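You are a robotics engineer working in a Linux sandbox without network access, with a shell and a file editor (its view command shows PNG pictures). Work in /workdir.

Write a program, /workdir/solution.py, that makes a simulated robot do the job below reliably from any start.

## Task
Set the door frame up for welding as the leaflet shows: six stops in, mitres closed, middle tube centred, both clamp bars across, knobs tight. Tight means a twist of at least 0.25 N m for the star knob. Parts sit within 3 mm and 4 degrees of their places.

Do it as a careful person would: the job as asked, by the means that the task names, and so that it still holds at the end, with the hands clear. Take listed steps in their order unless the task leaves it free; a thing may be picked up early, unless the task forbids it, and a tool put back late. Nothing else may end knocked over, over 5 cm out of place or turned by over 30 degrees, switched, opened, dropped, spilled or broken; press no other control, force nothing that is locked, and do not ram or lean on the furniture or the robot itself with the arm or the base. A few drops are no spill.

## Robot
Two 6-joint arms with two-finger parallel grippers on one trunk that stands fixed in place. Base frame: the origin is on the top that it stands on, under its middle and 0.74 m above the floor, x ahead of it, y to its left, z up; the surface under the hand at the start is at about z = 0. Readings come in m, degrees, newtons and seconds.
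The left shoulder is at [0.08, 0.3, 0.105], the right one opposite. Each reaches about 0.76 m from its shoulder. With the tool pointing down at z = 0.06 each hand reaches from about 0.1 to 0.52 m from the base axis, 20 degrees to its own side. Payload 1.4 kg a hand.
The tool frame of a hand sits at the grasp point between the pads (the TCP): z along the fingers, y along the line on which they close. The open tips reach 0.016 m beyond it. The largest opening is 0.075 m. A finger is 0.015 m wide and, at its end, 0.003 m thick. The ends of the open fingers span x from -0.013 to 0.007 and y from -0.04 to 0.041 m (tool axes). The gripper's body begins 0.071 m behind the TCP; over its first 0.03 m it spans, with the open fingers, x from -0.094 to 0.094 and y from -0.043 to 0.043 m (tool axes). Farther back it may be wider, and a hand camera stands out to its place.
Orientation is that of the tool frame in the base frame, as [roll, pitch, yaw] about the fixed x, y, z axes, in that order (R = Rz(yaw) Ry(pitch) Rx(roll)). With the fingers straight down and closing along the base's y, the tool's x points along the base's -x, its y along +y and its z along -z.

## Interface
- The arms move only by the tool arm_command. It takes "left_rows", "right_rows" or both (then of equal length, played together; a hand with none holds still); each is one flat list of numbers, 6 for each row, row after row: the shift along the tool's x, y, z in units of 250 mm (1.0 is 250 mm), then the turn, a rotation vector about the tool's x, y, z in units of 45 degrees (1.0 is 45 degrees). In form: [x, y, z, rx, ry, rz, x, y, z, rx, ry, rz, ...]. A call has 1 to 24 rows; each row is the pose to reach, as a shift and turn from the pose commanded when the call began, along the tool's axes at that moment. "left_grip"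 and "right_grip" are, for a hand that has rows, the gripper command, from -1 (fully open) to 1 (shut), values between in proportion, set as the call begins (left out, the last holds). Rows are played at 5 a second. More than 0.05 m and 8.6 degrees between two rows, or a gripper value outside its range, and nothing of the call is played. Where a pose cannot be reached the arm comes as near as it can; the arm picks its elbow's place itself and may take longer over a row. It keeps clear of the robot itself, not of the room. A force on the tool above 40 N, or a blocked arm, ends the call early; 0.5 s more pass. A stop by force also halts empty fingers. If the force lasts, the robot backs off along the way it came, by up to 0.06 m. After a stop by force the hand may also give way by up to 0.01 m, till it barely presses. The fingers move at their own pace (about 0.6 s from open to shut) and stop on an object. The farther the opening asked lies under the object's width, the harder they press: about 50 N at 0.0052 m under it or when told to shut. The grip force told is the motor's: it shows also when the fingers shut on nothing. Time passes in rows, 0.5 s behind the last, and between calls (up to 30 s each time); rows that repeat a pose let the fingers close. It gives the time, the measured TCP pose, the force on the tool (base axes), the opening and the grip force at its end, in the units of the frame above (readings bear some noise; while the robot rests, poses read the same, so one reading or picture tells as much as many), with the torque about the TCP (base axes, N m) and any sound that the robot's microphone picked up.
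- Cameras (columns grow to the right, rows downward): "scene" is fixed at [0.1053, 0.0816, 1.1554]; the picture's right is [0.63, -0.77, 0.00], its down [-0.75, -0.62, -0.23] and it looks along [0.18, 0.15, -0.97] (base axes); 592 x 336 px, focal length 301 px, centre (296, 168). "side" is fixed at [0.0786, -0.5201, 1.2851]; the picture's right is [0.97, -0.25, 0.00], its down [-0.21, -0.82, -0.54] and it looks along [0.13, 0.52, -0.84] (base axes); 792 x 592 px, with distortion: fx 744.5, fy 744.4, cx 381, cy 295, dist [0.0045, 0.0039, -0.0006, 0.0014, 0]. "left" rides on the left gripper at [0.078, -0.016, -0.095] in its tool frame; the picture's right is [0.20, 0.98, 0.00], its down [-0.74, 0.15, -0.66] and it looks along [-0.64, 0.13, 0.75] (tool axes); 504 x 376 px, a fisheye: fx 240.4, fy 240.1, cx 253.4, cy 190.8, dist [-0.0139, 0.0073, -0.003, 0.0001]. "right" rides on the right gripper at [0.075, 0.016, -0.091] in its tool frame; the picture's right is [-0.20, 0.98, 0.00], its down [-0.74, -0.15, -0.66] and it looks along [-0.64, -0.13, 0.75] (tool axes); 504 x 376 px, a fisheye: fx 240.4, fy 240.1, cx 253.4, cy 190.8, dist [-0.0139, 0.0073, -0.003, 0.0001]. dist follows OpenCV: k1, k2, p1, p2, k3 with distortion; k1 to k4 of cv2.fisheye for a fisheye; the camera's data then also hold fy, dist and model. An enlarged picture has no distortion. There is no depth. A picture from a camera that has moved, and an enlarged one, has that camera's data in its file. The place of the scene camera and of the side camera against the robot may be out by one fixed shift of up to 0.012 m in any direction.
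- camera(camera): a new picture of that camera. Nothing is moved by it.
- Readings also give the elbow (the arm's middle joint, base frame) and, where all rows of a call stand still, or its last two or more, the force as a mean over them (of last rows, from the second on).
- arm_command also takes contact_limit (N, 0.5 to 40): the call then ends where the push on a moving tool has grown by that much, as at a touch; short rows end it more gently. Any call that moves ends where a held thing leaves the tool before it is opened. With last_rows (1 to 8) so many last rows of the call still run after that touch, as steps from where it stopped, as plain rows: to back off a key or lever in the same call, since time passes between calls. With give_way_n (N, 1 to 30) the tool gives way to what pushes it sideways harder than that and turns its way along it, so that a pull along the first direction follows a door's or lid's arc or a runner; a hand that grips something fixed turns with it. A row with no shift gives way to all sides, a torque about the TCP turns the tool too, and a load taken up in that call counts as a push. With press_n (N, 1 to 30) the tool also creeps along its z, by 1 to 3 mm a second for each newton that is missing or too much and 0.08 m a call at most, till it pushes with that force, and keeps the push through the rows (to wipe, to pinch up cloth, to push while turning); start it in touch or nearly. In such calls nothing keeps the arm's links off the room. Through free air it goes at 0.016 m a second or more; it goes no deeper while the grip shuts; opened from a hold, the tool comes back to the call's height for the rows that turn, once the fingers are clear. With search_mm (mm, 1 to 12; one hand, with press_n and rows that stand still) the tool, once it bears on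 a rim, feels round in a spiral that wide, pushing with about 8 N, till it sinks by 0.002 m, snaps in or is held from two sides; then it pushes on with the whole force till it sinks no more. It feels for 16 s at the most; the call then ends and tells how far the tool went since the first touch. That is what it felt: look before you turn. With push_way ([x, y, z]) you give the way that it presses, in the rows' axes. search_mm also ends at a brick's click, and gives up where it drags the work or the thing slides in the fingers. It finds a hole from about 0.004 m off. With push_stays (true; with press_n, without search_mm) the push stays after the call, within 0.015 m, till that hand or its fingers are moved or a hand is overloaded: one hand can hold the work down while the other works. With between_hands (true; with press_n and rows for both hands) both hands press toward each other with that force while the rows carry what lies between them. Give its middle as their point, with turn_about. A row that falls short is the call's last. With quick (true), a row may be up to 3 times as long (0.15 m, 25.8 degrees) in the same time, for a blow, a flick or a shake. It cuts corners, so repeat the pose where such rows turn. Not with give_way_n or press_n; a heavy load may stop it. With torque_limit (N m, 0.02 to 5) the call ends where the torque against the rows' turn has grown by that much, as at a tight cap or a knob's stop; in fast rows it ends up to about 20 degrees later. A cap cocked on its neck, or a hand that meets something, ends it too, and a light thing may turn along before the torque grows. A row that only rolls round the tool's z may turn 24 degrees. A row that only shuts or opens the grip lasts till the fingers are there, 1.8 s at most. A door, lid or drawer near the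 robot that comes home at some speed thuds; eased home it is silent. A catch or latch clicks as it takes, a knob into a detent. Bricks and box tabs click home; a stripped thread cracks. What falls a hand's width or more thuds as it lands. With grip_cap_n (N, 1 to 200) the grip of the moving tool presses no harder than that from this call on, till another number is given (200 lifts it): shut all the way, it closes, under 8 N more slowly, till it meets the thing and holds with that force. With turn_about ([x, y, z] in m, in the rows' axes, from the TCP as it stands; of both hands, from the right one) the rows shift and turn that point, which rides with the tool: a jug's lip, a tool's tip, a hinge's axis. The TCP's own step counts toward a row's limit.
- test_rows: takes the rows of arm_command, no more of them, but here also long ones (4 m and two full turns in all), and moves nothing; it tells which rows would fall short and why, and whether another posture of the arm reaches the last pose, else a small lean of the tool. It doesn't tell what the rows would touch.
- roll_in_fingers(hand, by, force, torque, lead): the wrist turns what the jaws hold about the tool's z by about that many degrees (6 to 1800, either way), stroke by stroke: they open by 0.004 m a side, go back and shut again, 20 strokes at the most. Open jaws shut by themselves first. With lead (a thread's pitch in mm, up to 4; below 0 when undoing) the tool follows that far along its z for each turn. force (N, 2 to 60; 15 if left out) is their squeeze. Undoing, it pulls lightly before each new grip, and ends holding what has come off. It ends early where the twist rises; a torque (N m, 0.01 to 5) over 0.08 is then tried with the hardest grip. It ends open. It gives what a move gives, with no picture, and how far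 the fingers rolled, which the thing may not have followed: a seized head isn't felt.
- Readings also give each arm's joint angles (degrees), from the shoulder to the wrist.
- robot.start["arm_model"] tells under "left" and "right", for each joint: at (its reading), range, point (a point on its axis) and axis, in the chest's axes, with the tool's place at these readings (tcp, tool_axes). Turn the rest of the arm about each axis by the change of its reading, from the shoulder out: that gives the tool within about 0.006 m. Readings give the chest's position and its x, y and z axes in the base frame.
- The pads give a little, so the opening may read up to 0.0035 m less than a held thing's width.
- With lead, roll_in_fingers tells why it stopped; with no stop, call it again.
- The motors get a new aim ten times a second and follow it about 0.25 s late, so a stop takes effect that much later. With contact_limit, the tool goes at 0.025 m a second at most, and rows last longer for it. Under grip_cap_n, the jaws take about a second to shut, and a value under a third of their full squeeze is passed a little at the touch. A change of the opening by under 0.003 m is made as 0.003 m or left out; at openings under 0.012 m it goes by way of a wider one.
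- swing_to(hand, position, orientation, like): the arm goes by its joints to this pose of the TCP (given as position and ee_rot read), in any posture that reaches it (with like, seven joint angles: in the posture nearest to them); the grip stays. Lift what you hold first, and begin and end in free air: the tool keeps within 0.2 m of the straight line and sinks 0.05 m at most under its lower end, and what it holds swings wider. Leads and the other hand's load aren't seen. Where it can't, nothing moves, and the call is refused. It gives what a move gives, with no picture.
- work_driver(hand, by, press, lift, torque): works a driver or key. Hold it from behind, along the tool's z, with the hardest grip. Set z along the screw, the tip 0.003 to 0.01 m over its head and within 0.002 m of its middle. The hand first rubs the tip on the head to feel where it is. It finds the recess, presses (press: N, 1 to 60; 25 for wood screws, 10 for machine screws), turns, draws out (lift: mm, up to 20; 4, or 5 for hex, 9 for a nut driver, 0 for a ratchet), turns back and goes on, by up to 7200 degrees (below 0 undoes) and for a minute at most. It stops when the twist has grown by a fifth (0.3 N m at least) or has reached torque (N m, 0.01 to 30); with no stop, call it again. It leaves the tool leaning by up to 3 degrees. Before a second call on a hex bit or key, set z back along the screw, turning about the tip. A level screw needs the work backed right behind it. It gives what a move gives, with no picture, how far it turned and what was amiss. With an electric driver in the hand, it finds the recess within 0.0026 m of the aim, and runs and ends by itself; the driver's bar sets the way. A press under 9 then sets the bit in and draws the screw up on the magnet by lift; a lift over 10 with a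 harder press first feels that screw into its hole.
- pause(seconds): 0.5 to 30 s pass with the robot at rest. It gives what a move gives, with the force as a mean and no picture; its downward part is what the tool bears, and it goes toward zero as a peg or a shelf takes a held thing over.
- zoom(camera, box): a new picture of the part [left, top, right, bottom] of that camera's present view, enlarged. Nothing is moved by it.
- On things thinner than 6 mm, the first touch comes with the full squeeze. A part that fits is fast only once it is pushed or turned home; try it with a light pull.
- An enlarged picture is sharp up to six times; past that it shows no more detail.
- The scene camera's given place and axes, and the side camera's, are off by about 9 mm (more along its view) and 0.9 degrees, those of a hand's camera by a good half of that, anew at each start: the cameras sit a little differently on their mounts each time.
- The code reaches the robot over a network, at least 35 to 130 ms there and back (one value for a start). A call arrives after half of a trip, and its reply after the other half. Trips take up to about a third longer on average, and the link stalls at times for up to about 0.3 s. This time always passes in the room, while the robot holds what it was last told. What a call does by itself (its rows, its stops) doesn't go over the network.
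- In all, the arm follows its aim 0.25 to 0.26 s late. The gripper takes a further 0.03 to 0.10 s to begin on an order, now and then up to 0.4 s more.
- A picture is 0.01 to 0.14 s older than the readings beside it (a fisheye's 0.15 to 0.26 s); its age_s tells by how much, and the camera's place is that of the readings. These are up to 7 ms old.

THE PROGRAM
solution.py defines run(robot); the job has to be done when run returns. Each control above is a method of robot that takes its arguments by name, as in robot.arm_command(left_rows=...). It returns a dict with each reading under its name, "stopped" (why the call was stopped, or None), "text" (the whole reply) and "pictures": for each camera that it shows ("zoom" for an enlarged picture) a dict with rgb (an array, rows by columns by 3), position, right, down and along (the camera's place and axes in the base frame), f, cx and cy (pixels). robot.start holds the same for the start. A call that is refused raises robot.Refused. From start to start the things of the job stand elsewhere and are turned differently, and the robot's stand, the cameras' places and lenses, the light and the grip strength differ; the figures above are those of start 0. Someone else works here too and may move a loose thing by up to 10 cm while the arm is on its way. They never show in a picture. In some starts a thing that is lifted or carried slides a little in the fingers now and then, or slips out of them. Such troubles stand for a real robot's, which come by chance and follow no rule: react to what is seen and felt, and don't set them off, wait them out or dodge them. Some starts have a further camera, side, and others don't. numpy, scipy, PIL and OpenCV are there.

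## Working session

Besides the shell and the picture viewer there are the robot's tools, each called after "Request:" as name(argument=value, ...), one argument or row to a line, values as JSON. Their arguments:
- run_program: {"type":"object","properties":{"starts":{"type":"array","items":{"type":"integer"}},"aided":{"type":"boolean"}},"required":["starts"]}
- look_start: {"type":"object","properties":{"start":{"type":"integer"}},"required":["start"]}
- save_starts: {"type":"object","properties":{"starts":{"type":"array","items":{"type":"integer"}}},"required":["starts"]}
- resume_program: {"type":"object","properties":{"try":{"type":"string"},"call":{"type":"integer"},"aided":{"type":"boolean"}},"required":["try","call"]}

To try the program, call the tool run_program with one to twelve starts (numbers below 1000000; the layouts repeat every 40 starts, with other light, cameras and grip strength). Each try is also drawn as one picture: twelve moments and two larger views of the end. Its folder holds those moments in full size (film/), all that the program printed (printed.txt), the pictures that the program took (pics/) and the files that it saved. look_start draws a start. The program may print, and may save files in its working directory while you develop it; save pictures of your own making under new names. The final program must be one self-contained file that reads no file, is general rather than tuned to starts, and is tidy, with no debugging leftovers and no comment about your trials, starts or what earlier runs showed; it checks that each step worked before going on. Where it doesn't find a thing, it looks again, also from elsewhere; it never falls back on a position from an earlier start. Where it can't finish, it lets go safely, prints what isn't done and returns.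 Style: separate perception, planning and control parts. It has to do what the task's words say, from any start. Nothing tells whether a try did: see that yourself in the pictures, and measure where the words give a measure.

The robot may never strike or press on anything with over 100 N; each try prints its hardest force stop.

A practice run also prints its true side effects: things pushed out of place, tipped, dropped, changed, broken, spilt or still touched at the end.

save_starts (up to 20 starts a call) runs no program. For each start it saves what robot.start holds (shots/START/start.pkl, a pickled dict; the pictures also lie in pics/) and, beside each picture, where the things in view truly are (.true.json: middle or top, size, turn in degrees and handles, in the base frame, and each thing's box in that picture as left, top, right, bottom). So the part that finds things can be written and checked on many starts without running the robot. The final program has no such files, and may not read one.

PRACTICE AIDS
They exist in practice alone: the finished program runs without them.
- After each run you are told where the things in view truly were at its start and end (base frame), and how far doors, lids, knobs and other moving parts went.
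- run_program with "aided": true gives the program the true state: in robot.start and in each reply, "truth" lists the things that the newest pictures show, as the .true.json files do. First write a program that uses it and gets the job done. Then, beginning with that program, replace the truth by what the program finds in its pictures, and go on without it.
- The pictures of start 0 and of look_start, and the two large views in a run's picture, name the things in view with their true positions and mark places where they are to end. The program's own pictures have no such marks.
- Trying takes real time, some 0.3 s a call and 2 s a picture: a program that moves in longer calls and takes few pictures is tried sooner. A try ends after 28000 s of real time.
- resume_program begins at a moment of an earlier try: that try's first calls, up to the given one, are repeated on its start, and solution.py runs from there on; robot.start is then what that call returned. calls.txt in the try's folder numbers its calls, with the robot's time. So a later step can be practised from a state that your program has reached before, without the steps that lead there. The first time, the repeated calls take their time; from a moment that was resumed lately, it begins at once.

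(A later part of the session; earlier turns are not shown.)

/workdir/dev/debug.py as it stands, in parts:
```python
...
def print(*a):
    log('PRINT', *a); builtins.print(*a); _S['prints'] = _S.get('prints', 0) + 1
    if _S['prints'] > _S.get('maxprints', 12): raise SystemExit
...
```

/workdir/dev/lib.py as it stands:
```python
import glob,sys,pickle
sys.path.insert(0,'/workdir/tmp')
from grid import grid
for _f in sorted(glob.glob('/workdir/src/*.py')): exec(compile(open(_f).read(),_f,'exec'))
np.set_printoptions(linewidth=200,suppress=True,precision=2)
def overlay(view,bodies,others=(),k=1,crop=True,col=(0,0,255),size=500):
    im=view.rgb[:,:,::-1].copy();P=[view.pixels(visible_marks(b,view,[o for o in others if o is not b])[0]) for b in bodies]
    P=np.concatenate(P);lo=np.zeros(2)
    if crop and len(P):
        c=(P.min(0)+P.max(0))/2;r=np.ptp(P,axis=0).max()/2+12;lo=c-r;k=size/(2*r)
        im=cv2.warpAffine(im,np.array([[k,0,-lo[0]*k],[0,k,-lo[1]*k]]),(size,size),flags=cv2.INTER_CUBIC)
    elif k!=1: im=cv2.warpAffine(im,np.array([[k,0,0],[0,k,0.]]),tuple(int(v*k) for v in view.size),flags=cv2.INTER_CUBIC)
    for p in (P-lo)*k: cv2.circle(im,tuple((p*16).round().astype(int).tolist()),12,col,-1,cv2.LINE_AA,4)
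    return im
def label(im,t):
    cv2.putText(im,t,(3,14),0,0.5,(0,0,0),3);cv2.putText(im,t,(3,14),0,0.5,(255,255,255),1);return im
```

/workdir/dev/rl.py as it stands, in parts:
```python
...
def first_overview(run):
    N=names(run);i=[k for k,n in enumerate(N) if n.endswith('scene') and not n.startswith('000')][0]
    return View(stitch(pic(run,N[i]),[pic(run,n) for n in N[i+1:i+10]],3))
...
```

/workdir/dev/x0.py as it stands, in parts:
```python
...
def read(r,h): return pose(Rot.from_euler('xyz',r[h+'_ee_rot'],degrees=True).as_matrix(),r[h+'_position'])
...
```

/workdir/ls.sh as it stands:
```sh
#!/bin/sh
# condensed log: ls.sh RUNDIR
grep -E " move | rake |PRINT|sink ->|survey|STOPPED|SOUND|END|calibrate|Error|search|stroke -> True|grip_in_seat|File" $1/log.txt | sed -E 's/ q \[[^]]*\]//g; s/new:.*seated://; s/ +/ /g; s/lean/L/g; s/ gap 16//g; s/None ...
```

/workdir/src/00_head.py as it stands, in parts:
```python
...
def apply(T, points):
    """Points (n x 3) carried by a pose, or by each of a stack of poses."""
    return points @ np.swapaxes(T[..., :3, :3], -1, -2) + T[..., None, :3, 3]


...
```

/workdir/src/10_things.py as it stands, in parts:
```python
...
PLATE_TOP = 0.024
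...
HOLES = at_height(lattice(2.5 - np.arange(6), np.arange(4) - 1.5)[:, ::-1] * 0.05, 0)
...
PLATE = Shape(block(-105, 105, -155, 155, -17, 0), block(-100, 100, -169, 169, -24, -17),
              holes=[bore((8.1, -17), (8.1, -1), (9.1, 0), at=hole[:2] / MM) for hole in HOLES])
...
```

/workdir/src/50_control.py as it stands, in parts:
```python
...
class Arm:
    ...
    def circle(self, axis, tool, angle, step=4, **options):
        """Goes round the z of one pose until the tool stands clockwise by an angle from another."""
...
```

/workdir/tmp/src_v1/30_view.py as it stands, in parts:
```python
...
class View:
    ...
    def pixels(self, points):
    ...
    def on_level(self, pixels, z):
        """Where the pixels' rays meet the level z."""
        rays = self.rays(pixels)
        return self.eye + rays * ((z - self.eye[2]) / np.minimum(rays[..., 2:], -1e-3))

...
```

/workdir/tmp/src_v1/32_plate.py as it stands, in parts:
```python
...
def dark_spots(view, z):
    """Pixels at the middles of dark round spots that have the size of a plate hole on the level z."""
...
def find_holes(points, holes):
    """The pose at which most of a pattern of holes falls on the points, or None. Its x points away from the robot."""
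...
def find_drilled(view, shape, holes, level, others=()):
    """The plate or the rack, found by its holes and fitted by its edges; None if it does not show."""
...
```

Request:
run_program(
  starts=[35,23,28,31,0,1,3,4,5,7,8,9],
  aided=true,
)

```text
start 35: the program ran to its end; ended at 2408 s after 1699 calls; force stops 0; side effects: none; picture: runs/026_start35/film.png
truly, at the start (base frame, m): round stop middle [0.175, -0.125, 0.021], turned -95.0 degrees; round stop middle [0.233, -0.539, 0.021], turned -23.0 degrees; round stop middle [0.159, -0.194, 0.021], turned 88.0 degrees; round stop middle [0.121, -0.472, 0.021], turned 65.0 degrees; round stop middle [0.506, -0.235, 0.012], turned -88.0 degrees; round stop middle [0.29, -0.333, 0.021], turned -33.0 degrees; long frame tube middle [0.502, 0.182, 0.01], turned -134.0 degrees; long frame tube middle [0.39, 0.16, 0.01], turned -90.0 degrees; short frame tube middle [0.31, 0.102, 0.01], turned -68.0 degrees; short frame tube middle [0.15, -0.008, 0.01], turned 26.0 degrees; middle tube middle [0.325, 0.277, 0.01], turned -105.0 degrees; clamp bar middle [0.485, -0.439, 0.006], turned -102.0 degrees; clamp bar middle [0.492, -0.124, 0.006], turned -178.0 degrees; star knob middle [0.538, -0.618, 0.015], turned -145.0 degrees; star knob middle [0.498, -0.292, 0.015], turned -12.0 degrees; door frame leaflet middle [0.659, -0.145, 0.133], turned -83.0 degrees
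truly, at the end (base frame, m): round stop middle [0.275, -0.225, 0.03], turned -141.0 degrees; round stop middle [0.425, -0.225, 0.03], turned 36.0 degrees; round stop middle [0.275, -0.075, 0.03], turned 102.0 degrees; round stop middle [0.375, -0.025, 0.03], turned 156.0 degrees; round stop middle [0.425, -0.075, 0.03], turned 132.0 degrees; round stop middle [0.325, -0.275, 0.03], turned -78.0 degrees; long frame tube middle [0.403, -0.149, 0.034], turned 90.0 degrees; long frame tube middle [0.297, -0.15, 0.034], turned -90.0 degrees; short frame tube middle [0.349, -0.048, 0.034], turned 180.0 degrees; short frame tube middle [0.351, -0.253, 0.034], turned 0.0 degrees; middle tube middle [0.35, -0.15, 0.034], turned 0.0 degrees; clamp bar middle [0.351, -0.1, 0.05], turned -90.0 degrees; clamp bar middle [0.35, -0.2, 0.05], turned -89.0 degrees; star knob middle [0.35, -0.1, 0.07], turned -134.0 degrees; star knob middle [0.35, -0.2, 0.07], turned -77.0 degrees
Looking again: a stop has slid too far in the fingers.
Looking again: stopped in row 6 (right hand): the held thing left the tool; the commanded pose is now the measured one.
Looking again: stopped in row 6 (right hand): the held thing left the tool; the commanded pose is now the measured one.
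Looking again: the fingers missed a star knob.
Looking again: the fingers missed a star knob.
The door frame is set up.

start 23: the program ran to its end; ended at 2050 s after 1417 calls; force stops 0; side effects: none; picture: runs/026_start23/film.png
truly, at the start (base frame, m): round stop middle [0.415, -0.068, 0.021], turned -59.0 degrees; round stop middle [0.449, 0.036, 0.021], turned -10.0 degrees; round stop middle [0.134, 0.04, 0.021], turned 129.0 degrees; round stop middle [0.624, -0.177, 0.021], turned -70.0 degrees; round stop middle [0.523, 0.104, 0.021], turned -179.0 degrees; long frame tube middle [0.573, 0.548, 0.01], turned 86.0 degrees; long frame tube middle [0.408, 0.551, 0.01], turned -111.0 degrees; short frame tube middle [0.244, 0.499, 0.01], turned -106.0 degrees; short frame tube middle [0.104, 0.565, 0.01], turned -48.0 degrees; middle tube middle [0.236, 0.669, 0.01], turned 40.0 degrees; clamp bar middle [0.191, 0.288, 0.006], turned -16.0 degrees; clamp bar middle [0.504, 0.273, 0.006], turned -11.0 degrees; star knob middle [0.185, -0.117, 0.015], turned -146.0 degrees; star knob middle [0.514, -0.139, 0.015], turned 34.0 degrees; door frame leaflet middle [0.657, 0.206, 0.133], turned -89.0 degrees
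truly, at the end (base frame, m): round stop middle [0.375, 0.375, 0.03], turned -28.0 degrees; round stop middle [0.275, 0.175, 0.03], turned 151.0 degrees; round stop middle [0.325, 0.125, 0.03], turned 171.0 degrees; round stop middle [0.275, 0.325, 0.03], turned 129.0 degrees; round stop middle [0.425, 0.175, 0.03], turned -58.0 degrees; round stop middle [0.425, 0.325, 0.03], turned -179.0 degrees; long frame tube middle [0.297, 0.249, 0.034], turned -90.0 degrees; long frame tube middle [0.403, 0.25, 0.034], turned 90.0 degrees; short frame tube middle [0.35, 0.352, 0.034], turned -180.0 degrees; short frame tube middle [0.35, 0.148, 0.034], turned -1.0 degrees; middle tube middle [0.349, 0.25, 0.034], turned 0.0 degrees; clamp bar middle [0.35, 0.2, 0.05], turned -90.0 degrees; clamp bar middle [0.35, 0.301, 0.05], turned 90.0 degrees; star knob middle [0.35, 0.3, 0.07], turned -134.0 degrees; star knob middle [0.35, 0.2, 0.07], turned 116.0 degrees
Looking again: a star knob is not where it was seen.
The door frame is set up.

start 28: the program ran to its end; ended at 3068 s after 2248 calls; force stops 1, the hardest at 40 N; side effects: none; picture: runs/026_start28/film.png
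truly, at the start (base frame, m): round stop middle [0.12, -0.482, 0.021], turned -79.0 degrees; round stop middle [0.234, -0.513, 0.021], turned 44.0 degrees; round stop middle [0.208, -0.291, 0.021], turned 55.0 degrees; round stop middle [0.053, -0.517, 0.021], turned -13.0 degrees; round stop middle [0.201, -0.371, 0.021], turned 162.0 degrees; round stop middle [0.267, -0.689, 0.021], turned 146.0 degrees; long frame tube middle [0.504, 0.117, 0.01], turned -98.0 degrees; long frame tube middle [0.402, 0.098, 0.01], turned -86.0 degrees; short frame tube middle [0.31, 0.028, 0.01], turned -68.0 degrees; short frame tube middle [0.147, -0.079, 0.01], turned -141.0 degrees; middle tube middle [0.254, 0.183, 0.01], turned 9.0 degrees; clamp bar middle [0.504, -0.447, 0.006], turned -14.0 degrees; clamp bar middle [0.559, -0.554, 0.006], turned -94.0 degrees; star knob middle [0.434, -0.538, 0.015], turned 156.0 degrees; star knob middle [0.638, -0.639, 0.015], turned 25.0 degrees
truly, at the end (base frame, m): round stop middle [0.325, -0.375, 0.03], turned -79.0 degrees; round stop middle [0.275, -0.175, 0.03], turned -150.0 degrees; round stop middle [0.425, -0.325, 0.03], turned 117.0 degrees; round stop middle [0.375, -0.125, 0.03], turned -13.0 degrees; round stop middle [0.425, -0.175, 0.03], turned -140.0 degrees; round stop middle [0.275, -0.325, 0.03], turned 100.0 degrees; long frame tube middle [0.297, -0.251, 0.034], turned -90.0 degrees; long frame tube middle [0.402, -0.25, 0.034], turned 90.0 degrees; short frame tube middle [0.35, -0.148, 0.034], turned -180.0 degrees; short frame tube middle [0.35, -0.353, 0.034], turned 0.0 degrees; middle tube middle [0.35, -0.25, 0.034], turned 0.0 degrees; clamp bar middle [0.351, -0.2, 0.05], turned -90.0 degrees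; clamp bar middle [0.349, -0.3, 0.05], turned -90.0 degrees; star knob middle [0.35, -0.2, 0.07], turned -70.0 degrees; star knob middle [0.35, -0.3, 0.07], turned 80.0 degrees
Looking again: stopped in row 1 (right hand): the force on the tool passed its limit at 40 N (the readings are from after the stop); the commanded pose is now the measured one.
Looking again: a short tube does not go into its place.
Looking again: a short tube does not go into its place.
Looking again: a middle tube has slid too far in the fingers.
The door frame is set up.

start 31: the program ran to its end; ended at 1467 s after 1687 calls; force stops 0; side effects: none; picture: runs/026_start31/film.png
truly, at the start (base frame, m): round stop middle [0.163, 0.026, 0.021], turned 130.0 degrees; round stop middle [0.204, 0.194, 0.021], turned 46.0 degrees; round stop middle [0.114, 0.144, 0.021], turned -125.0 degrees; round stop middle [0.189, -0.166, 0.021], turned 104.0 degrees; round stop middle [0.238, -0.137, 0.021], turned -87.0 degrees; round stop middle [0.451, -0.035, 0.021], turned 157.0 degrees; long frame tube middle [0.478, 0.662, 0.01], turned -109.0 degrees; long frame tube middle [0.38, 0.562, 0.01], turned -85.0 degrees; short frame tube middle [0.317, 0.548, 0.01], turned -97.0 degrees; short frame tube middle [0.108, 0.474, 0.01], turned 122.0 degrees; middle tube middle [0.187, 0.282, 0.01], turned -35.0 degrees; clamp bar middle [0.594, 0.017, 0.006], turned -151.0 degrees; clamp bar middle [0.518, 0.164, 0.006], turned 8.0 degrees; star knob middle [0.379, -0.027, 0.015], turned 91.0 degrees; star knob middle [0.464, -0.149, 0.015], turned -154.0 degrees; door frame leaflet middle [0.672, 0.325, 0.133], turned -89.0 degrees
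truly, at the end (base frame, m): round stop middle [0.275, 0.325, 0.03], turned 130.0 degrees; round stop middle [0.325, 0.125, 0.03], turned 0.0 degrees; round stop middle [0.275, 0.175, 0.03], turned -5.0 degrees; round stop middle [0.425, 0.325, 0.03], turned 31.0 degrees; round stop middle [0.375, 0.375, 0.03], turned 154.0 degrees; round stop middle [0.425, 0.175, 0.03], turned 39.0 degrees; long frame tube middle [0.136, 0.526, 0.024], turned -179.0 degrees; long frame tube middle [0.402, 0.25, 0.034], turned 90.0 degrees; short frame tube middle [0.317, 0.548, 0.01], turned -97.0 degrees; short frame tube middle [0.108, 0.475, 0.01], turned 121.0 degrees; middle tube middle [0.187, 0.282, 0.01], turned -35.0 degrees; clamp bar middle [0.594, 0.017, 0.006], turned -151.0 degrees; clamp bar middle [0.518, 0.164, 0.006], turned 8.0 degrees; star knob middle [0.379, -0.027, 0.015], turned 91.0 degrees; star knob middle [0.464, -0.149, 0.015], turned -154.0 degrees
Looking again: the fingers missed a long tube.
Looking again: a long tube is not where it was seen.
Looking again: a long tube is not where it was seen.
Looking again: the fingers missed a long tube.
Looking again: a long tube is not where it was seen.
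Looking again: a long tube is not where it was seen.
Looking again: a long tube is not where it was seen.
Looking again: a long tube is not where it was seen.
Looking again: a long tube is not where it was seen.
Looking again: a long tube is not where it was seen.
Not done: no long tube at row 1; no short tube at column A; no short tube at column F; no middle tube at the middle; no clamp bar at the left stud; no clamp bar at the right stud; no star knob at the left stud; no star knob at the right stud.

start 0: the program ran to its end; ended at 2139 s after 1461 calls; force stops 0; side effects: none; picture: runs/026_start0/film.png
truly, at the start (base frame, m): round stop middle [0.201, 0.041, 0.021], turned 44.0 degrees; round stop middle [0.232, 0.277, 0.021], turned 131.0 degrees; round stop middle [0.182, 0.229, 0.021], turned 52.0 degrees; round stop middle [0.404, 0.034, 0.021], turned -169.0 degrees; round stop middle [0.142, 0.117, 0.021], turned 77.0 degrees; round stop middle [0.402, -0.249, 0.021], turned -46.0 degrees; long frame tube middle [0.567, 0.555, 0.01], turned -35.0 degrees; long frame tube middle [0.408, 0.572, 0.01], turned -100.0 degrees; short frame tube middle [0.153, 0.438, 0.01], turned 52.0 degrees; short frame tube middle [0.204, 0.584, 0.01], turned -15.0 degrees; middle tube middle [0.211, 0.715, 0.01], turned -134.0 degrees; clamp bar middle [0.151, -0.056, 0.006], turned 165.0 degrees; clamp bar middle [0.431, -0.137, 0.006], turned 103.0 degrees; star knob middle [0.234, -0.167, 0.015], turned 164.0 degrees; star knob middle [0.415, -0.028, 0.015], turned 92.0 degrees; door frame leaflet middle [0.623, 0.182, 0.133], turned -76.0 degrees
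truly, at the end (base frame, m): round stop middle [0.275, 0.175, 0.03], turned 44.0 degrees; round stop middle [0.375, 0.375, 0.03], turned 130.0 degrees; round stop middle [0.275, 0.325, 0.03], turned 53.0 degrees; round stop middle [0.325, 0.125, 0.03], turned -19.0 degrees; round stop middle [0.425, 0.325, 0.03], turned 9.0 degrees; round stop middle [0.425, 0.175, 0.03], turned -61.0 degrees; long frame tube middle [0.297, 0.249, 0.034], turned -90.0 degrees; long frame tube middle [0.403, 0.25, 0.034], turned 90.0 degrees; short frame tube middle [0.35, 0.352, 0.034], turned 180.0 degrees; short frame tube middle [0.35, 0.147, 0.034], turned -1.0 degrees; middle tube middle [0.35, 0.25, 0.034], turned -179.0 degrees; clamp bar middle [0.349, 0.3, 0.05], turned -91.0 degrees; clamp bar middle [0.349, 0.199, 0.05], turned 90.0 degrees; star knob middle [0.35, 0.3, 0.07], turned 166.0 degrees; star knob middle [0.35, 0.2, 0.07], turned -178.0 degrees
Looking again: a stop is not where it was seen.
Looking again: the fingers missed a short tube.
Looking again: stopped in row 5 (left hand): the held thing left the tool; the commanded pose is now the measured one.
The door frame is set up.

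start 1: the program ran to its end; ended at 1047 s after 828 calls; force stops 0; side effects: none; picture: runs/026_start1/film.png
truly, at the start (base frame, m): round stop middle [0.183, -0.385, 0.021], turned 55.0 degrees; round stop middle [0.177, -0.251, 0.021], turned 174.0 degrees; round stop middle [0.19, -0.206, 0.021], turned -176.0 degrees; round stop middle [0.316, -0.148, 0.012], turned 1.0 degrees; round stop middle [0.182, 0.116, 0.021], turned -107.0 degrees; round stop middle [0.376, -0.376, 0.021], turned 94.0 degrees; long frame tube middle [0.467, 0.415, 0.01], turned 74.0 degrees; long frame tube middle [0.392, 0.377, 0.01], turned -88.0 degrees; short frame tube middle [0.33, 0.32, 0.01], turned -90.0 degrees; short frame tube middle [0.156, 0.213, 0.01], turned 56.0 degrees; middle tube middle [0.227, 0.479, 0.01], turned -97.0 degrees; clamp bar middle [0.454, -0.161, 0.006], turned 116.0 degrees; clamp bar middle [0.43, -0.257, 0.006], turned -107.0 degrees; star knob middle [0.518, -0.343, 0.015], turned -55.0 degrees; star knob middle [0.446, -0.348, 0.015], turned -135.0 degrees; door frame leaflet middle [0.67, 0.0, 0.133], turned -90.0 degrees
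truly, at the end (base frame, m): round stop middle [0.325, -0.075, 0.03], turned 113.0 degrees; round stop middle [0.196, -0.17, 0.012], turned 96.0 degrees; round stop middle [0.275, -0.025, 0.03], turned 153.0 degrees; round stop middle [0.425, 0.125, 0.03], turned 127.0 degrees; round stop middle [0.275, 0.125, 0.03], turned -109.0 degrees; round stop middle [0.425, -0.025, 0.03], turned -163.0 degrees; long frame tube middle [0.467, 0.415, 0.01], turned 74.0 degrees; long frame tube middle [0.392, 0.377, 0.01], turned -88.0 degrees; short frame tube middle [0.33, 0.32, 0.01], turned -90.0 degrees; short frame tube middle [0.156, 0.213, 0.01], turned 56.0 degrees; middle tube middle [0.227, 0.479, 0.01], turned -97.0 degrees; clamp bar middle [0.454, -0.161, 0.006], turned 116.0 degrees; clamp bar middle [0.43, -0.257, 0.006], turned -107.0 degrees; star knob middle [0.518, -0.343, 0.015], turned -55.0 degrees; star knob middle [0.446, -0.348, 0.015], turned -135.0 degrees
Looking again: stopped in row 6 (right hand): the held thing left the tool; the commanded pose is now the measured one.
Looking again: the fingers missed a stop.
Looking again: the fingers missed a stop.
Looking again: stopped in row 6 (right hand): the held thing left the tool; the commanded pose is now the measured one.
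Looking again: the fingers missed a stop.
Looking again: stopped in row 4 (left hand): the arm was blocked (hand on something outside); the commanded pose is now the measured one.
Looking again: the fingers missed a stop.
Looking again: the fingers missed a stop.
Looking again: the fingers missed a stop.
Looking again: the fingers missed a stop.
Looking again: the fingers missed a stop.
Not done: no stop at A3; no long tube at row 4; no long tube at row 1; no short tube at column A; no short tube at column F; no middle tube at the middle; no clamp bar at the left stud; no clamp bar at the right stud; no star knob at the left stud; no star knob at the right stud.

start 3: the program ran to its end; ended at 1767 s after 1498 calls; force stops 0; side effects: none; picture: runs/026_start3/film.png
truly, at the start (base frame, m): round stop middle [0.474, -0.397, 0.021], turned -45.0 degrees; round stop middle [0.407, -0.573, 0.021], turned -84.0 degrees; round stop middle [0.124, -0.399, 0.021], turned 157.0 degrees; round stop middle [0.159, -0.155, 0.021], turned -177.0 degrees; round stop middle [0.21, -0.309, 0.021], turned 3.0 degrees; round stop middle [0.397, -0.406, 0.021], turned 174.0 degrees; long frame tube middle [0.557, 0.166, 0.01], turned -69.0 degrees; long frame tube middle [0.418, 0.15, 0.01], turned 70.0 degrees; short frame tube middle [0.321, 0.145, 0.01], turned -98.0 degrees; short frame tube middle [0.151, 0.132, 0.01], turned -110.0 degrees; middle tube middle [0.24, 0.047, 0.01], turned -160.0 degrees; clamp bar middle [0.504, -0.253, 0.006], turned 157.0 degrees; clamp bar middle [0.564, -0.478, 0.006], turned 81.0 degrees; star knob middle [0.247, -0.57, 0.015], turned 25.0 degrees; star knob middle [0.458, -0.642, 0.015], turned 56.0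 degrees
truly, at the end (base frame, m): round stop middle [0.375, -0.025, 0.03], turned -134.0 degrees; round stop middle [0.425, -0.075, 0.03], turned 101.0 degrees; round stop middle [0.425, -0.225, 0.03], turned -9.0 degrees; round stop middle [0.275, -0.225, 0.03], turned 138.0 degrees; round stop middle [0.325, -0.275, 0.03], turned 4.0 degrees; round stop middle [0.275, -0.075, 0.03], turned 128.0 degrees; long frame tube middle [0.403, -0.152, 0.034], turned 90.0 degrees; long frame tube middle [0.297, -0.15, 0.034], turned -90.0 degrees; short frame tube middle [0.349, -0.253, 0.034], turned -1.0 degrees; short frame tube middle [0.35, -0.047, 0.034], turned -179.0 degrees; middle tube middle [0.35, -0.15, 0.034], turned -180.0 degrees; clamp bar middle [0.355, -0.171, 0.05], turned -74.0 degrees; clamp bar middle [0.349, -0.1, 0.05], turned 90.0 degrees; star knob middle [0.247, -0.57, 0.015], turned 25.0 degrees; star knob middle [0.458, -0.642, 0.015], turned 56.0 degrees
Looking again: stopped in row 6 (right hand): the held thing left the tool; the commanded pose is now the measured one.
Looking again: stopped in row 6 (right hand): the held thing left the tool; the commanded pose is now the measured one.
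Looking again: stopped in row 10 (right hand): the held thing left the tool; the commanded pose is now the measured one.
Looking again: stopped in row 16 (right hand): the held thing left the tool; the commanded pose is now the measured one.
Looking again: a clamp bar does not go into its place.
Looking again: a clamp bar has slid too far in the fingers.
Not done: no clamp bar at the right stud; no star knob at the left stud; no star knob at the right stud.

start 4: the program ran to its end; ended at 343 s after 279 calls; force stops 0; side effects: none; picture: runs/026_start4/film.png
truly, at the start (base frame, m): round stop middle [0.172, -0.084, 0.021], turned 127.0 degrees; round stop middle [0.213, -0.029, 0.021], turned 98.0 degrees; round stop middle [0.12, -0.076, 0.021], turned -158.0 degrees; round stop middle [0.12, 0.101, 0.021], turned -88.0 degrees; round stop middle [0.191, 0.201, 0.021], turned 158.0 degrees; round stop middle [0.502, -0.127, 0.021], turned -100.0 degrees; long frame tube middle [0.448, 0.577, 0.01], turned 86.0 degrees; long frame tube middle [0.39, 0.56, 0.01], turned -90.0 degrees; short frame tube middle [0.336, 0.529, 0.01], turned -87.0 degrees; short frame tube middle [0.103, 0.508, 0.01], turned -105.0 degrees; middle tube middle [0.311, 0.703, 0.01], turned 170.0 degrees; clamp bar middle [0.588, -0.078, 0.006], turned 17.0 degrees; clamp bar middle [0.464, -0.054, 0.006], turned -88.0 degrees; star knob middle [0.332, -0.126, 0.015], turned -35.0 degrees; star knob middle [0.415, 0.02, 0.015], turned -38.0 degrees; door frame leaflet middle [0.615, 0.29, 0.133], turned -100.0 degrees
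truly, at the end (base frame, m): round stop middle [0.172, -0.084, 0.021], turned 127.0 degrees; round stop middle [0.213, -0.029, 0.021], turned 98.0 degrees; round stop middle [0.12, -0.076, 0.021], turned -158.0 degrees; round stop middle [0.12, 0.101, 0.021], turned -88.0 degrees; round stop middle [0.191, 0.201, 0.021], turned 158.0 degrees; round stop middle [0.502, -0.127, 0.021], turned -100.0 degrees; long frame tube middle [0.448, 0.577, 0.01], turned 86.0 degrees; long frame tube middle [0.39, 0.56, 0.01], turned -90.0 degrees; short frame tube middle [0.336, 0.529, 0.01], turned -87.0 degrees; short frame tube middle [0.103, 0.508, 0.01], turned -105.0 degrees; middle tube middle [0.311, 0.703, 0.01], turned 170.0 degrees; clamp bar middle [0.588, -0.078, 0.006], turned 17.0 degrees; clamp bar middle [0.464, -0.054, 0.006], turned -88.0 degrees; star knob middle [0.332, -0.126, 0.015], turned -35.0 degrees; star knob middle [0.415, 0.02, 0.015], turned -38.0 degrees
Looking again: a stop is not where it was seen.
Looking again: a stop is not where it was seen.
Looking again: a stop is not where it was seen.
Looking again: a stop is not where it was seen.
Looking again: a stop is not where it was seen.
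Looking again: a stop is not where it was seen.
Looking again: a stop is not where it was seen.
Looking again: a stop is not where it was seen.
Not done: no stop at B1; no stop at E1; no stop at F2; no stop at A3; no stop at B4; no stop at E4; no long tube at row 4; no long tube at row 1; no short tube at column A; no short tube at column F; no middle tube at the middle; no clamp bar at the left stud; no clamp bar at the right stud; no star knob at the left stud; no star knob at the right stud.

start 5: the program ran to its end; ended at 2133 s after 1431 calls; force stops 0; side effects: none; picture: runs/026_start5/film.png
truly, at the start (base frame, m): round stop middle [0.129, -0.091, 0.021], turned -177.0 degrees; round stop middle [0.151, 0.159, 0.021], turned -141.0 degrees; round stop middle [0.297, 0.059, 0.012], turned 178.0 degrees; round stop middle [0.214, -0.082, 0.021], turned 117.0 degrees; round stop middle [0.345, 0.053, 0.021], turned 27.0 degrees; round stop middle [0.394, -0.075, 0.021], turned 41.0 degrees; long frame tube middle [0.482, 0.541, 0.01], turned 117.0 degrees; long frame tube middle [0.387, 0.569, 0.01], turned -86.0 degrees; short frame tube middle [0.208, 0.408, 0.01], turned -98.0 degrees; short frame tube middle [0.288, 0.567, 0.01], turned 42.0 degrees; middle tube middle [0.253, 0.684, 0.01], turned -54.0 degrees; clamp bar middle [0.564, -0.113, 0.006], turned -5.0 degrees; clamp bar middle [0.462, -0.079, 0.006], turned 161.0 degrees; star knob middle [0.524, 0.221, 0.015], turned -82.0 degrees; star knob middle [0.408, 0.054, 0.015], turned -61.0 degrees
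truly, at the end (base frame, m): round stop middle [0.275, 0.325, 0.03], turned 166.0 degrees; round stop middle [0.375, 0.375, 0.03], turned -8.0 degrees; round stop middle [0.425, 0.175, 0.03], turned -133.0 degrees; round stop middle [0.275, 0.175, 0.03], turned -63.0 degrees; round stop middle [0.325, 0.125, 0.03], turned -20.0 degrees; round stop middle [0.425, 0.325, 0.03], turned -49.0 degrees; long frame tube middle [0.297, 0.25, 0.034], turned -90.0 degrees; long frame tube middle [0.403, 0.25, 0.034], turned 90.0 degrees; short frame tube middle [0.349, 0.352, 0.034], turned -180.0 degrees; short frame tube middle [0.35, 0.148, 0.034], turned 0.0 degrees; middle tube middle [0.35, 0.25, 0.034], turned 0.0 degrees; clamp bar middle [0.351, 0.2, 0.05], turned -90.0 degrees; clamp bar middle [0.35, 0.299, 0.05], turned 90.0 degrees; star knob middle [0.35, 0.2, 0.07], turned -118.0 degrees; star knob middle [0.35, 0.3, 0.07], turned 4.0 degrees
Looking again: a long tube is not where it was seen.
Looking again: a short tube has slid too far in the fingers.
Looking again: stopped in row 6 (right hand): the held thing left the tool; the commanded pose is now the measured one.
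The door frame is set up.

start 7: the program ran to its end; ended at 2388 s after 1681 calls; force stops 0; side effects: none; picture: runs/026_start7/film.png
truly, at the start (base frame, m): round stop middle [0.21, -0.083, 0.021], turned -18.0 degrees; round stop middle [0.188, -0.292, 0.021], turned -99.0 degrees; round stop middle [0.492, 0.097, 0.021], turned -87.0 degrees; round stop middle [0.167, 0.114, 0.021], turned 26.0 degrees; round stop middle [0.588, -0.147, 0.021], turned -105.0 degrees; round stop middle [0.313, -0.256, 0.021], turned 99.0 degrees; long frame tube middle [0.556, 0.528, 0.01], turned 70.0 degrees; long frame tube middle [0.417, 0.494, 0.01], turned -88.0 degrees; short frame tube middle [0.327, 0.453, 0.01], turned -57.0 degrees; short frame tube middle [0.156, 0.423, 0.01], turned 162.0 degrees; middle tube middle [0.312, 0.647, 0.01], turned 142.0 degrees; clamp bar middle [0.458, -0.073, 0.006], turned 81.0 degrees; clamp bar middle [0.448, -0.305, 0.006], turned -69.0 degrees; star knob middle [0.084, -0.086, 0.015], turned -86.0 degrees; star knob middle [0.448, -0.208, 0.015], turned 110.0 degrees
truly, at the end (base frame, m): round stop middle [0.275, 0.075, 0.03], turned -18.0 degrees; round stop middle [0.425, 0.075, 0.03], turned 20.0 degrees; round stop middle [0.375, 0.275, 0.03], turned 48.0 degrees; round stop middle [0.275, 0.225, 0.03], turned -19.0 degrees; round stop middle [0.425, 0.225, 0.03], turned -31.0 degrees; round stop middle [0.325, 0.025, 0.03], turned -142.0 degrees; long frame tube middle [0.297, 0.15, 0.034], turned -90.0 degrees; long frame tube middle [0.403, 0.15, 0.034], turned 90.0 degrees; short frame tube middle [0.35, 0.251, 0.034], turned -180.0 degrees; short frame tube middle [0.35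, 0.048, 0.034], turned 0.0 degrees; middle tube middle [0.351, 0.15, 0.034], turned 0.0 degrees; clamp bar middle [0.35, 0.2, 0.05], turned 90.0 degrees; clamp bar middle [0.349, 0.1, 0.05], turned -90.0 degrees; star knob middle [0.35, 0.2, 0.07], turned 35.0 degrees; star knob middle [0.35, 0.1, 0.07], turned -174.0 degrees
Looking again: a short tube has slid too far in the fingers.
Looking again: a short tube has slid too far in the fingers.
Looking again: a short tube is not where it was seen.
The door frame is set up.

start 8: the program ran to its end; ended at 2520 s after 1750 calls; force stops 0; side effects: none; picture: runs/026_start8/film.png
truly, at the start (base frame, m): round stop middle [0.096, -0.139, 0.021], turned 118.0 degrees; round stop middle [0.232, -0.119, 0.021], turned 79.0 degrees; round stop middle [0.209, -0.279, 0.021], turned -56.0 degrees; round stop middle [0.382, -0.456, 0.021], turned 121.0 degrees; round stop middle [0.186, -0.144, 0.021], turned 168.0 degrees; round stop middle [0.148, -0.422, 0.021], turned 26.0 degrees; long frame tube middle [0.516, 0.219, 0.01], turned -105.0 degrees; long frame tube middle [0.447, 0.29, 0.01], turned -93.0 degrees; short frame tube middle [0.346, 0.219, 0.01], turned -56.0 degrees; short frame tube middle [0.167, 0.096, 0.01], turned 107.0 degrees; middle tube middle [0.2, 0.221, 0.01], turned 84.0 degrees; clamp bar middle [0.523, 0.012, 0.006], turned 166.0 degrees; clamp bar middle [0.434, -0.348, 0.006], turned -123.0 degrees; star knob middle [0.348, -0.559, 0.015], turned -88.0 degrees; star knob middle [0.502, -0.142, 0.015], turned 88.0 degrees; door frame leaflet middle [0.679, -0.084, 0.133], turned -90.0 degrees
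truly, at the end (base frame, m): round stop middle [0.275, -0.125, 0.03], turned 76.0 degrees; round stop middle [0.375, 0.075, 0.03], turned -39.0 degrees; round stop middle [0.425, 0.025, 0.03], turned 171.0 degrees; round stop middle [0.325, -0.175, 0.03], turned 79.0 degrees; round stop middle [0.275, 0.025, 0.03], turned 124.0 degrees; round stop middle [0.425, -0.125, 0.03], turned -153.0 degrees; long frame tube middle [0.403, -0.05, 0.034], turned 90.0 degrees; long frame tube middle [0.297, -0.051, 0.034], turned -90.0 degrees; short frame tube middle [0.35, 0.052, 0.034], turned -180.0 degrees; short frame tube middle [0.35, -0.152, 0.034], turned 0.0 degrees; middle tube middle [0.35, -0.05, 0.034], turned 0.0 degrees; clamp bar middle [0.35, -0.001, 0.05], turned 90.0 degrees; clamp bar middle [0.351, -0.1, 0.05], turned -90.0 degrees; star knob middle [0.35, -0.1, 0.07], turned -73.0 degrees; star knob middle [0.35, 0.0, 0.07], turned 86.0 degrees
Looking again: a short tube has slid too far in the fingers.
The door frame is set up.

start 9: the program ran to its end; ended at 2383 s after 1687 calls; force stops 0; side effects: none; picture: runs/026_start9/film.png
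truly, at the start (base frame, m): round stop middle [0.274, -0.344, 0.012], turned 178.0 degrees; round stop middle [0.368, -0.617, 0.021], turned 35.0 degrees; round stop middle [0.428, -0.394, 0.021], turned -128.0 degrees; round stop middle [0.202, -0.462, 0.021], turned -144.0 degrees; round stop middle [0.219, -0.208, 0.021], turned 92.0 degrees; round stop middle [0.132, -0.188, 0.021], turned -140.0 degrees; long frame tube middle [0.55, 0.2, 0.01], turned 156.0 degrees; long frame tube middle [0.373, 0.165, 0.01], turned -88.0 degrees; short frame tube middle [0.316, 0.103, 0.01], turned -96.0 degrees; short frame tube middle [0.249, 0.33, 0.01], turned -114.0 degrees; middle tube middle [0.156, -0.043, 0.01], turned -47.0 degrees; clamp bar middle [0.613, -0.461, 0.006], turned -29.0 degrees; clamp bar middle [0.513, -0.428, 0.006], turned 25.0 degrees; star knob middle [0.169, -0.544, 0.015], turned -154.0 degrees; star knob middle [0.415, -0.459, 0.015], turned 52.0 degrees
truly, at the end (base frame, m): round stop middle [0.425, -0.075, 0.03], turned 41.0 degrees; round stop middle [0.375, -0.025, 0.03], turned -24.0 degrees; round stop middle [0.275, -0.225, 0.03], turned 173.0 degrees; round stop middle [0.275, -0.075, 0.03], turned -144.0 degrees; round stop middle [0.325, -0.275, 0.03], turned 123.0 degrees; round stop middle [0.425, -0.225, 0.03], turned -79.0 degrees; long frame tube middle [0.403, -0.15, 0.034], turned 90.0 degrees; long frame tube middle [0.297, -0.151, 0.034], turned -90.0 degrees; short frame tube middle [0.35, -0.048, 0.034], turned -180.0 degrees; short frame tube middle [0.35, -0.251, 0.034], turned 0.0 degrees; middle tube middle [0.35, -0.15, 0.034], turned 179.0 degrees; clamp bar middle [0.349, -0.2, 0.05], turned -90.0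 degrees; clamp bar middle [0.351, -0.1, 0.05], turned 90.0 degrees; star knob middle [0.35, -0.2, 0.07], turned 58.0 degrees; star knob middle [0.35, -0.1, 0.07], turned 27.0 degrees
Looking again: the plate does not show.
Looking again: a long tube is not where it was seen.
Looking again: the fingers missed a star knob.
The door frame is set up.
```

```bash
cd /workdir; grep -h END runs/026_*/log.txt; head -40 runs/026_start4/log.txt | cut -c1-220
```

```text
 2137 1461  END real 1021 cpu 98
 1047  828  END real 538 cpu 74
 2048 1417  END real 990 cpu 88
 3066 2248  END real 1449 cpu 117
 1765 1498  END real 927 cpu 106
 1467 1687  END real 1157 cpu 301
 2406 1699  END real 1119 cpu 99
  343  279  END real 265 cpu 49
 2131 1431  END real 1030 cpu 94
 2386 1681  END real 1146 cpu 87
 2518 1750  END real 1151 cpu 92
 2382 1687  END real 1110 cpu 100
   55   38   calibrate left 10 0.43 [-0.46 -0.26  0.28  2.63  0.39 -0.2 ] [-10.26  -4.06  -1.85]
  102   63   calibrate right 10 0.57 [ 0.82  0.57  0.42  1.33  3.04 -2.43] [-15.93   2.95   3.16]
  102   63  get_ready -> [0.33 0.3  0.02]  n=0
  114  108   seats
  114  108  survey -> n=14 new: stop[99,150,21] stop[169,250,21] stop[152,-35,20] stop[100,-27,20] stop[192,20,20] stop[482,-76,20] longt[425,627,10] longt[367,610,10] short[314,578,10] middl[286,752,10] clamp[568,-27,6]
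  114  108  move left stop None at [ 99. 150.  21.] lean 0 gap 16 q [ 79. -14. 137.  54.  90. -26.] ==> left stop B1 at [253. 374.  30.] lean 0 gap 16 q [-17.   1. 122.  54.  90. -17.]
  132  109   set_opening -> 40.0 w 40.0
  142  113   fit#1 stop share 0.01 moved [-0.3  0.1 -0.1  0.   0.   0.1]
  142  113  PRINT Looking again: a stop is not where it was seen.
  154  134   seats s1/0 s0/0 s0/0 s1/0 s0/0 s1/0 s4/0 s4/23
  154  134  survey -> n=14 new: stop[193,20,20] stop[482,-77,20] longt[424,627,10] stark[313,-76,14] seated: 
  154  134  move left stop None at [152. -35.  20.] lean 0 gap 16 q [  80.   17.  105.   55.   90. -100.] ==> left stop B1 at [253. 374.  30.] lean 0 gap 16 q [-17.   1. 122.  54.  90. -17.]
  161  135   set_opening -> 40.0 w 40.0
  172  139   fit#2 stop share 0.05 moved [ 7.   3.5 -1.5  0.   0.   0. ]
  172  139  PRINT Looking again: a stop is not where it was seen.
  186  160   seats s1/0 s0/0 s1/0 s0/0 s0/0 s0/0 s3/0 s3/23
  186  160  survey -> n=15 new: clamp[444,-5,6] short[80,556,10] seated: 
  186  160  move left stop None at [100. -27.  20.] lean 0 gap 16 q [ 86.  23.  98.  57.  90. -34.] ==> left stop B1 at [253. 374.  30.] lean 0 gap 16 q [-17.   1. 122.  54.  90. -17.]
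  192  161   set_opening -> 40.0 w 40.0
  202  165   fit#3 stop share 0.01 moved [-0.6  0.7 -0.   0.   0.   0. ]
  202  165  PRINT Looking again: a stop is not where it was seen.
  215  182   seats s0/0 s0/0 s0/0 s1/0 s0/0 s0/0
  215  182  survey -> n=15 new: short[81,556,10] seated: 
  215  182  move left stop None at [193.  20.  20.] lean 0 gap 16 q [ 55.  10. 114.  53.  90. 100.] ==> left stop B1 at [253. 374.  30.] lean 0 gap 16 q [-17.   1. 122.  54.  90. -17.]
  219  183   set_opening -> 40.0 w 40.0
  227  186   fit#4 stop share 0.05 moved [-5.1 -4.  -1.4  0.   0.   0. ]
  227  186  PRINT Looking again: a stop is not where it was seen.
  238  202   seats s0/0 s0/0 s0/0 s0/0 s1/0 s0/0
  238  202  survey -> n=15 new: stop[192,20,20] seated: 
  238  202  move left stop None at [ 99. 150.  21.] lean 0 gap 16 q [ 66. -14. 137.  54.  90.  21.] ==> left stop B1 at [253. 374.  30.] lean 0 gap 16 q [-17.   1. 122.  54.  90. -17.]
  241  203   set_opening -> 40.0 w 40.0
  249  206   fit#5 stop share 0.04 moved [-1.3  4.7 -1.6  0.   0.   0. ]
  249  206  PRINT Looking again: a stop is not where it was seen.
  260  222   seats s1/0 s0/0 s1/0 s0/0 s0/0 s0/0
  260  222  survey -> n=14 new: stop[193,20,20] seated: 
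  260  222  move left stop None at [152. -35.  20.] lean 0 gap 16 q [ 80.  22.  99.  57.  90. -70.] ==> left stop B1 at [253. 374.  30.] lean 0 gap 16 q [-17.   1. 122.  54.  90. -17.]
  264  223   set_opening -> 40.0 w 40.0
  274  227   fit#6 stop share 0.01 moved [-0.3 -1.1 -0.1  0.   0.  -0. ]
  274  227  PRINT Looking again: a stop is not where it was seen.
  288  245   seats s1/0 s0/0 s0/0 s0/0 s1/0 s0/0
```

View /workdir/runs/026_start4/sheet00.jpg

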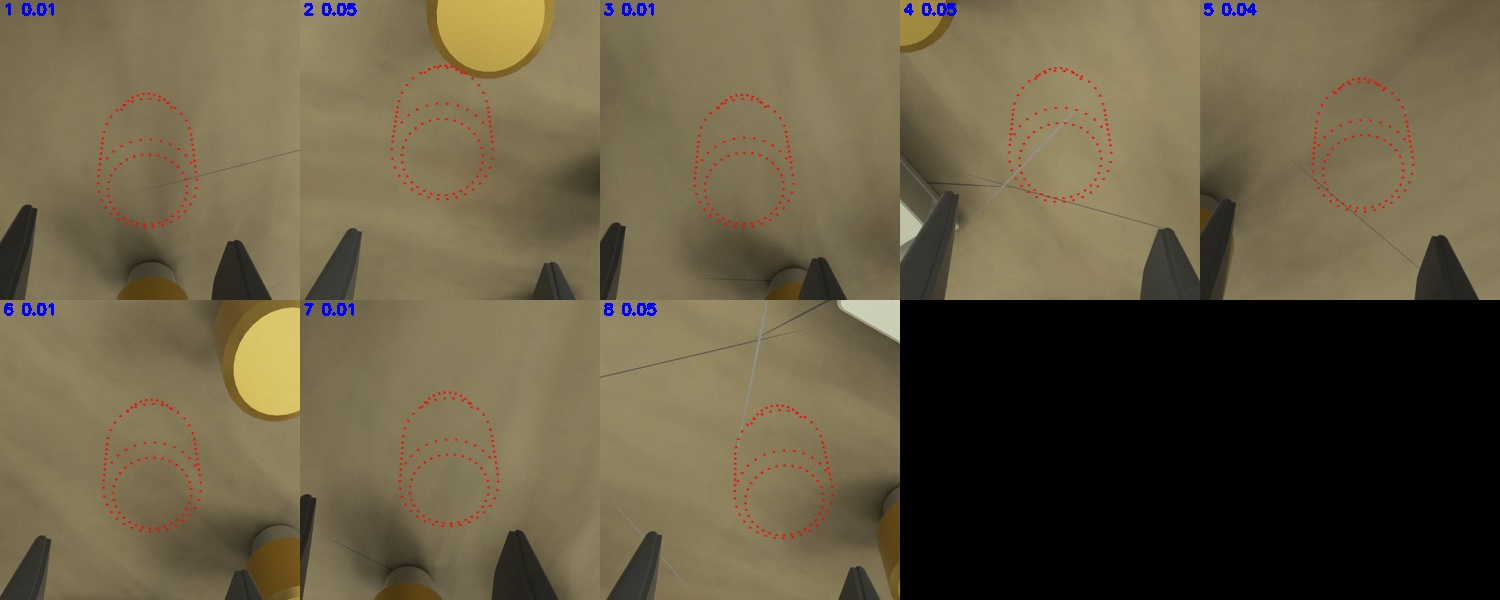

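```bash
cd /workdir && cat > tmp/t4.py <<'E'
exec(open('/workdir/dev/rl.py').read())
run='026_start4';v=first_overview(run)
sp=dark_spots(v,PLATE_TOP);pts=v.on_level(sp,PLATE_TOP);pl=find_holes(pts,HOLES);print(pl[:3,3],len(sp))
b=find_drilled(v,PLATE,HOLES,PLATE_TOP);print(b.position)
im=v.rgb[:,:,::-1].copy()
for p in sp: cv2.circle(im,tuple(p.round().astype(int).tolist()),10,(0,0,255),1)
for p in v.pixels(apply(pl,HOLES)): cv2.circle(im,tuple(p.round().astype(int).tolist()),2,(0,255,0),-1)
c=v.pixels(pl[:3,3]).astype(int);cv2.imwrite('tmp/a.jpg',cv2.resize(im[max(c[1]-250,0):c[1]+250,max(c[0]-300,0):c[0]+300],None,fx=1.5,fy=1.5))
E
python3 tmp/t4.py
```

```text
[0.33 0.3  0.02] 37
[0.33 0.3  0.02]
```

View /workdir/tmp/a.jpg

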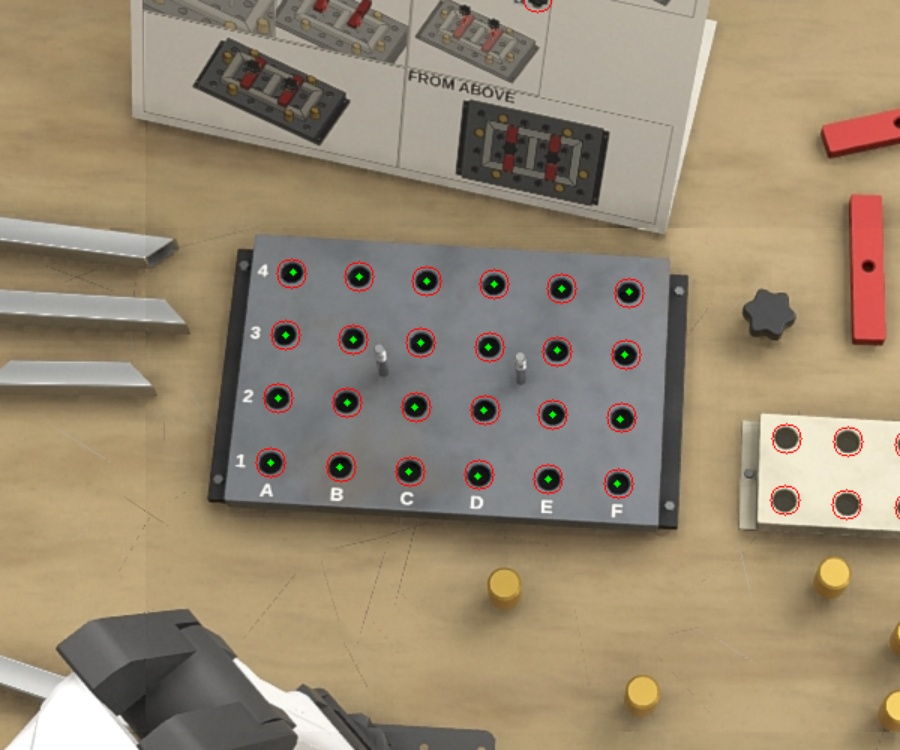

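```bash
cd /workdir && ./ls.sh runs/026_start31 200 | sed -n 18,50p; grep -n "fingers missed" runs/026_start31/log.txt | head -1
```

```text
 400 336 survey -> n=14 
 400 336 move left stop  [466. -42. 21.] L 10 ==> left stop E4 at [440. 168. 30.] L 10
 445 361 sink -> True
 457 382 survey -> n=14 
 457 382 move left long tube  [397. 554. 10.] L 0 ==> left long tube row 4 at [418. 243. 34.] L 0
 538 447 sink -> True
 551 468 survey -> n=14 lon(53.2 1.5 0.2|1.8)
 551 468 move left long tube  [419. 245. 34.] L 0 ==> left long tube row 4 at [418. 243. 34.] L 0
 551 468 grip_in_seat 
 595 510 survey -> n=14 lon(52.5 -0.1 0.2|0.3)
 595 510 move left long tube  [496. 654. 10.] L 30 ==> left long tube  [140. 500. 10.] L 30
 639 553 survey -> n=14 lon(52.5 -0.1 0.2|0.4)
 639 553 search long tube
 669 586 survey -> n=15 lon(52.5 -0.1 0.2|0.3)
 669 586 move left long tube  [246. 225. 34.] L 0 ==> left long tube row 1 at [313. 244. 34.] L 0
 686 594 PRINT Looking again: the fingers missed a long tube.
 697 610 survey -> n=15 lon(52.5 -0.1 0.2|0.4)
 697 610 move left long tube  [246. 225. 34.] L 0 ==> left long tube row 1 at [313. 244. 34.] L 0
 706 614 PRINT Looking again: a long tube is not where it was seen.
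 716 636 survey -> n=14 lon(52.5 -0.1 0.2|0.3)
 716 636 search long tube
 742 675 survey -> n=14 lon(52.5 -0.1 0.2|0.3)
 742 675 search long tube
 757 701 survey -> n=14 lon(52.5 -0.1 0.2|0.4)
 757 701 search long tube
 784 739 survey -> n=14 lon(52.5 -0.1 0.2|0.3)
 784 739 search long tube
 805 771 survey -> n=15 lon(52.5 -0.1 0.2|0.4)
 805 771 rake left long tube [366. 120. 43.] [366. 80. 43.]
 842 804 survey -> n=14 lon(52.5 -0.1 0.2|0.4)
 842 804 search long tube
 855 824 survey -> n=15 lon(52.5 -0.1 0.2|0.4)
 855 824 move left long tube  [ 99. 513. 10.] L 0 ==> left long tube row 1 at [313. 244. 34.] L 0
256:  686  594  PRINT Looking again: the fingers missed a long tube.
```

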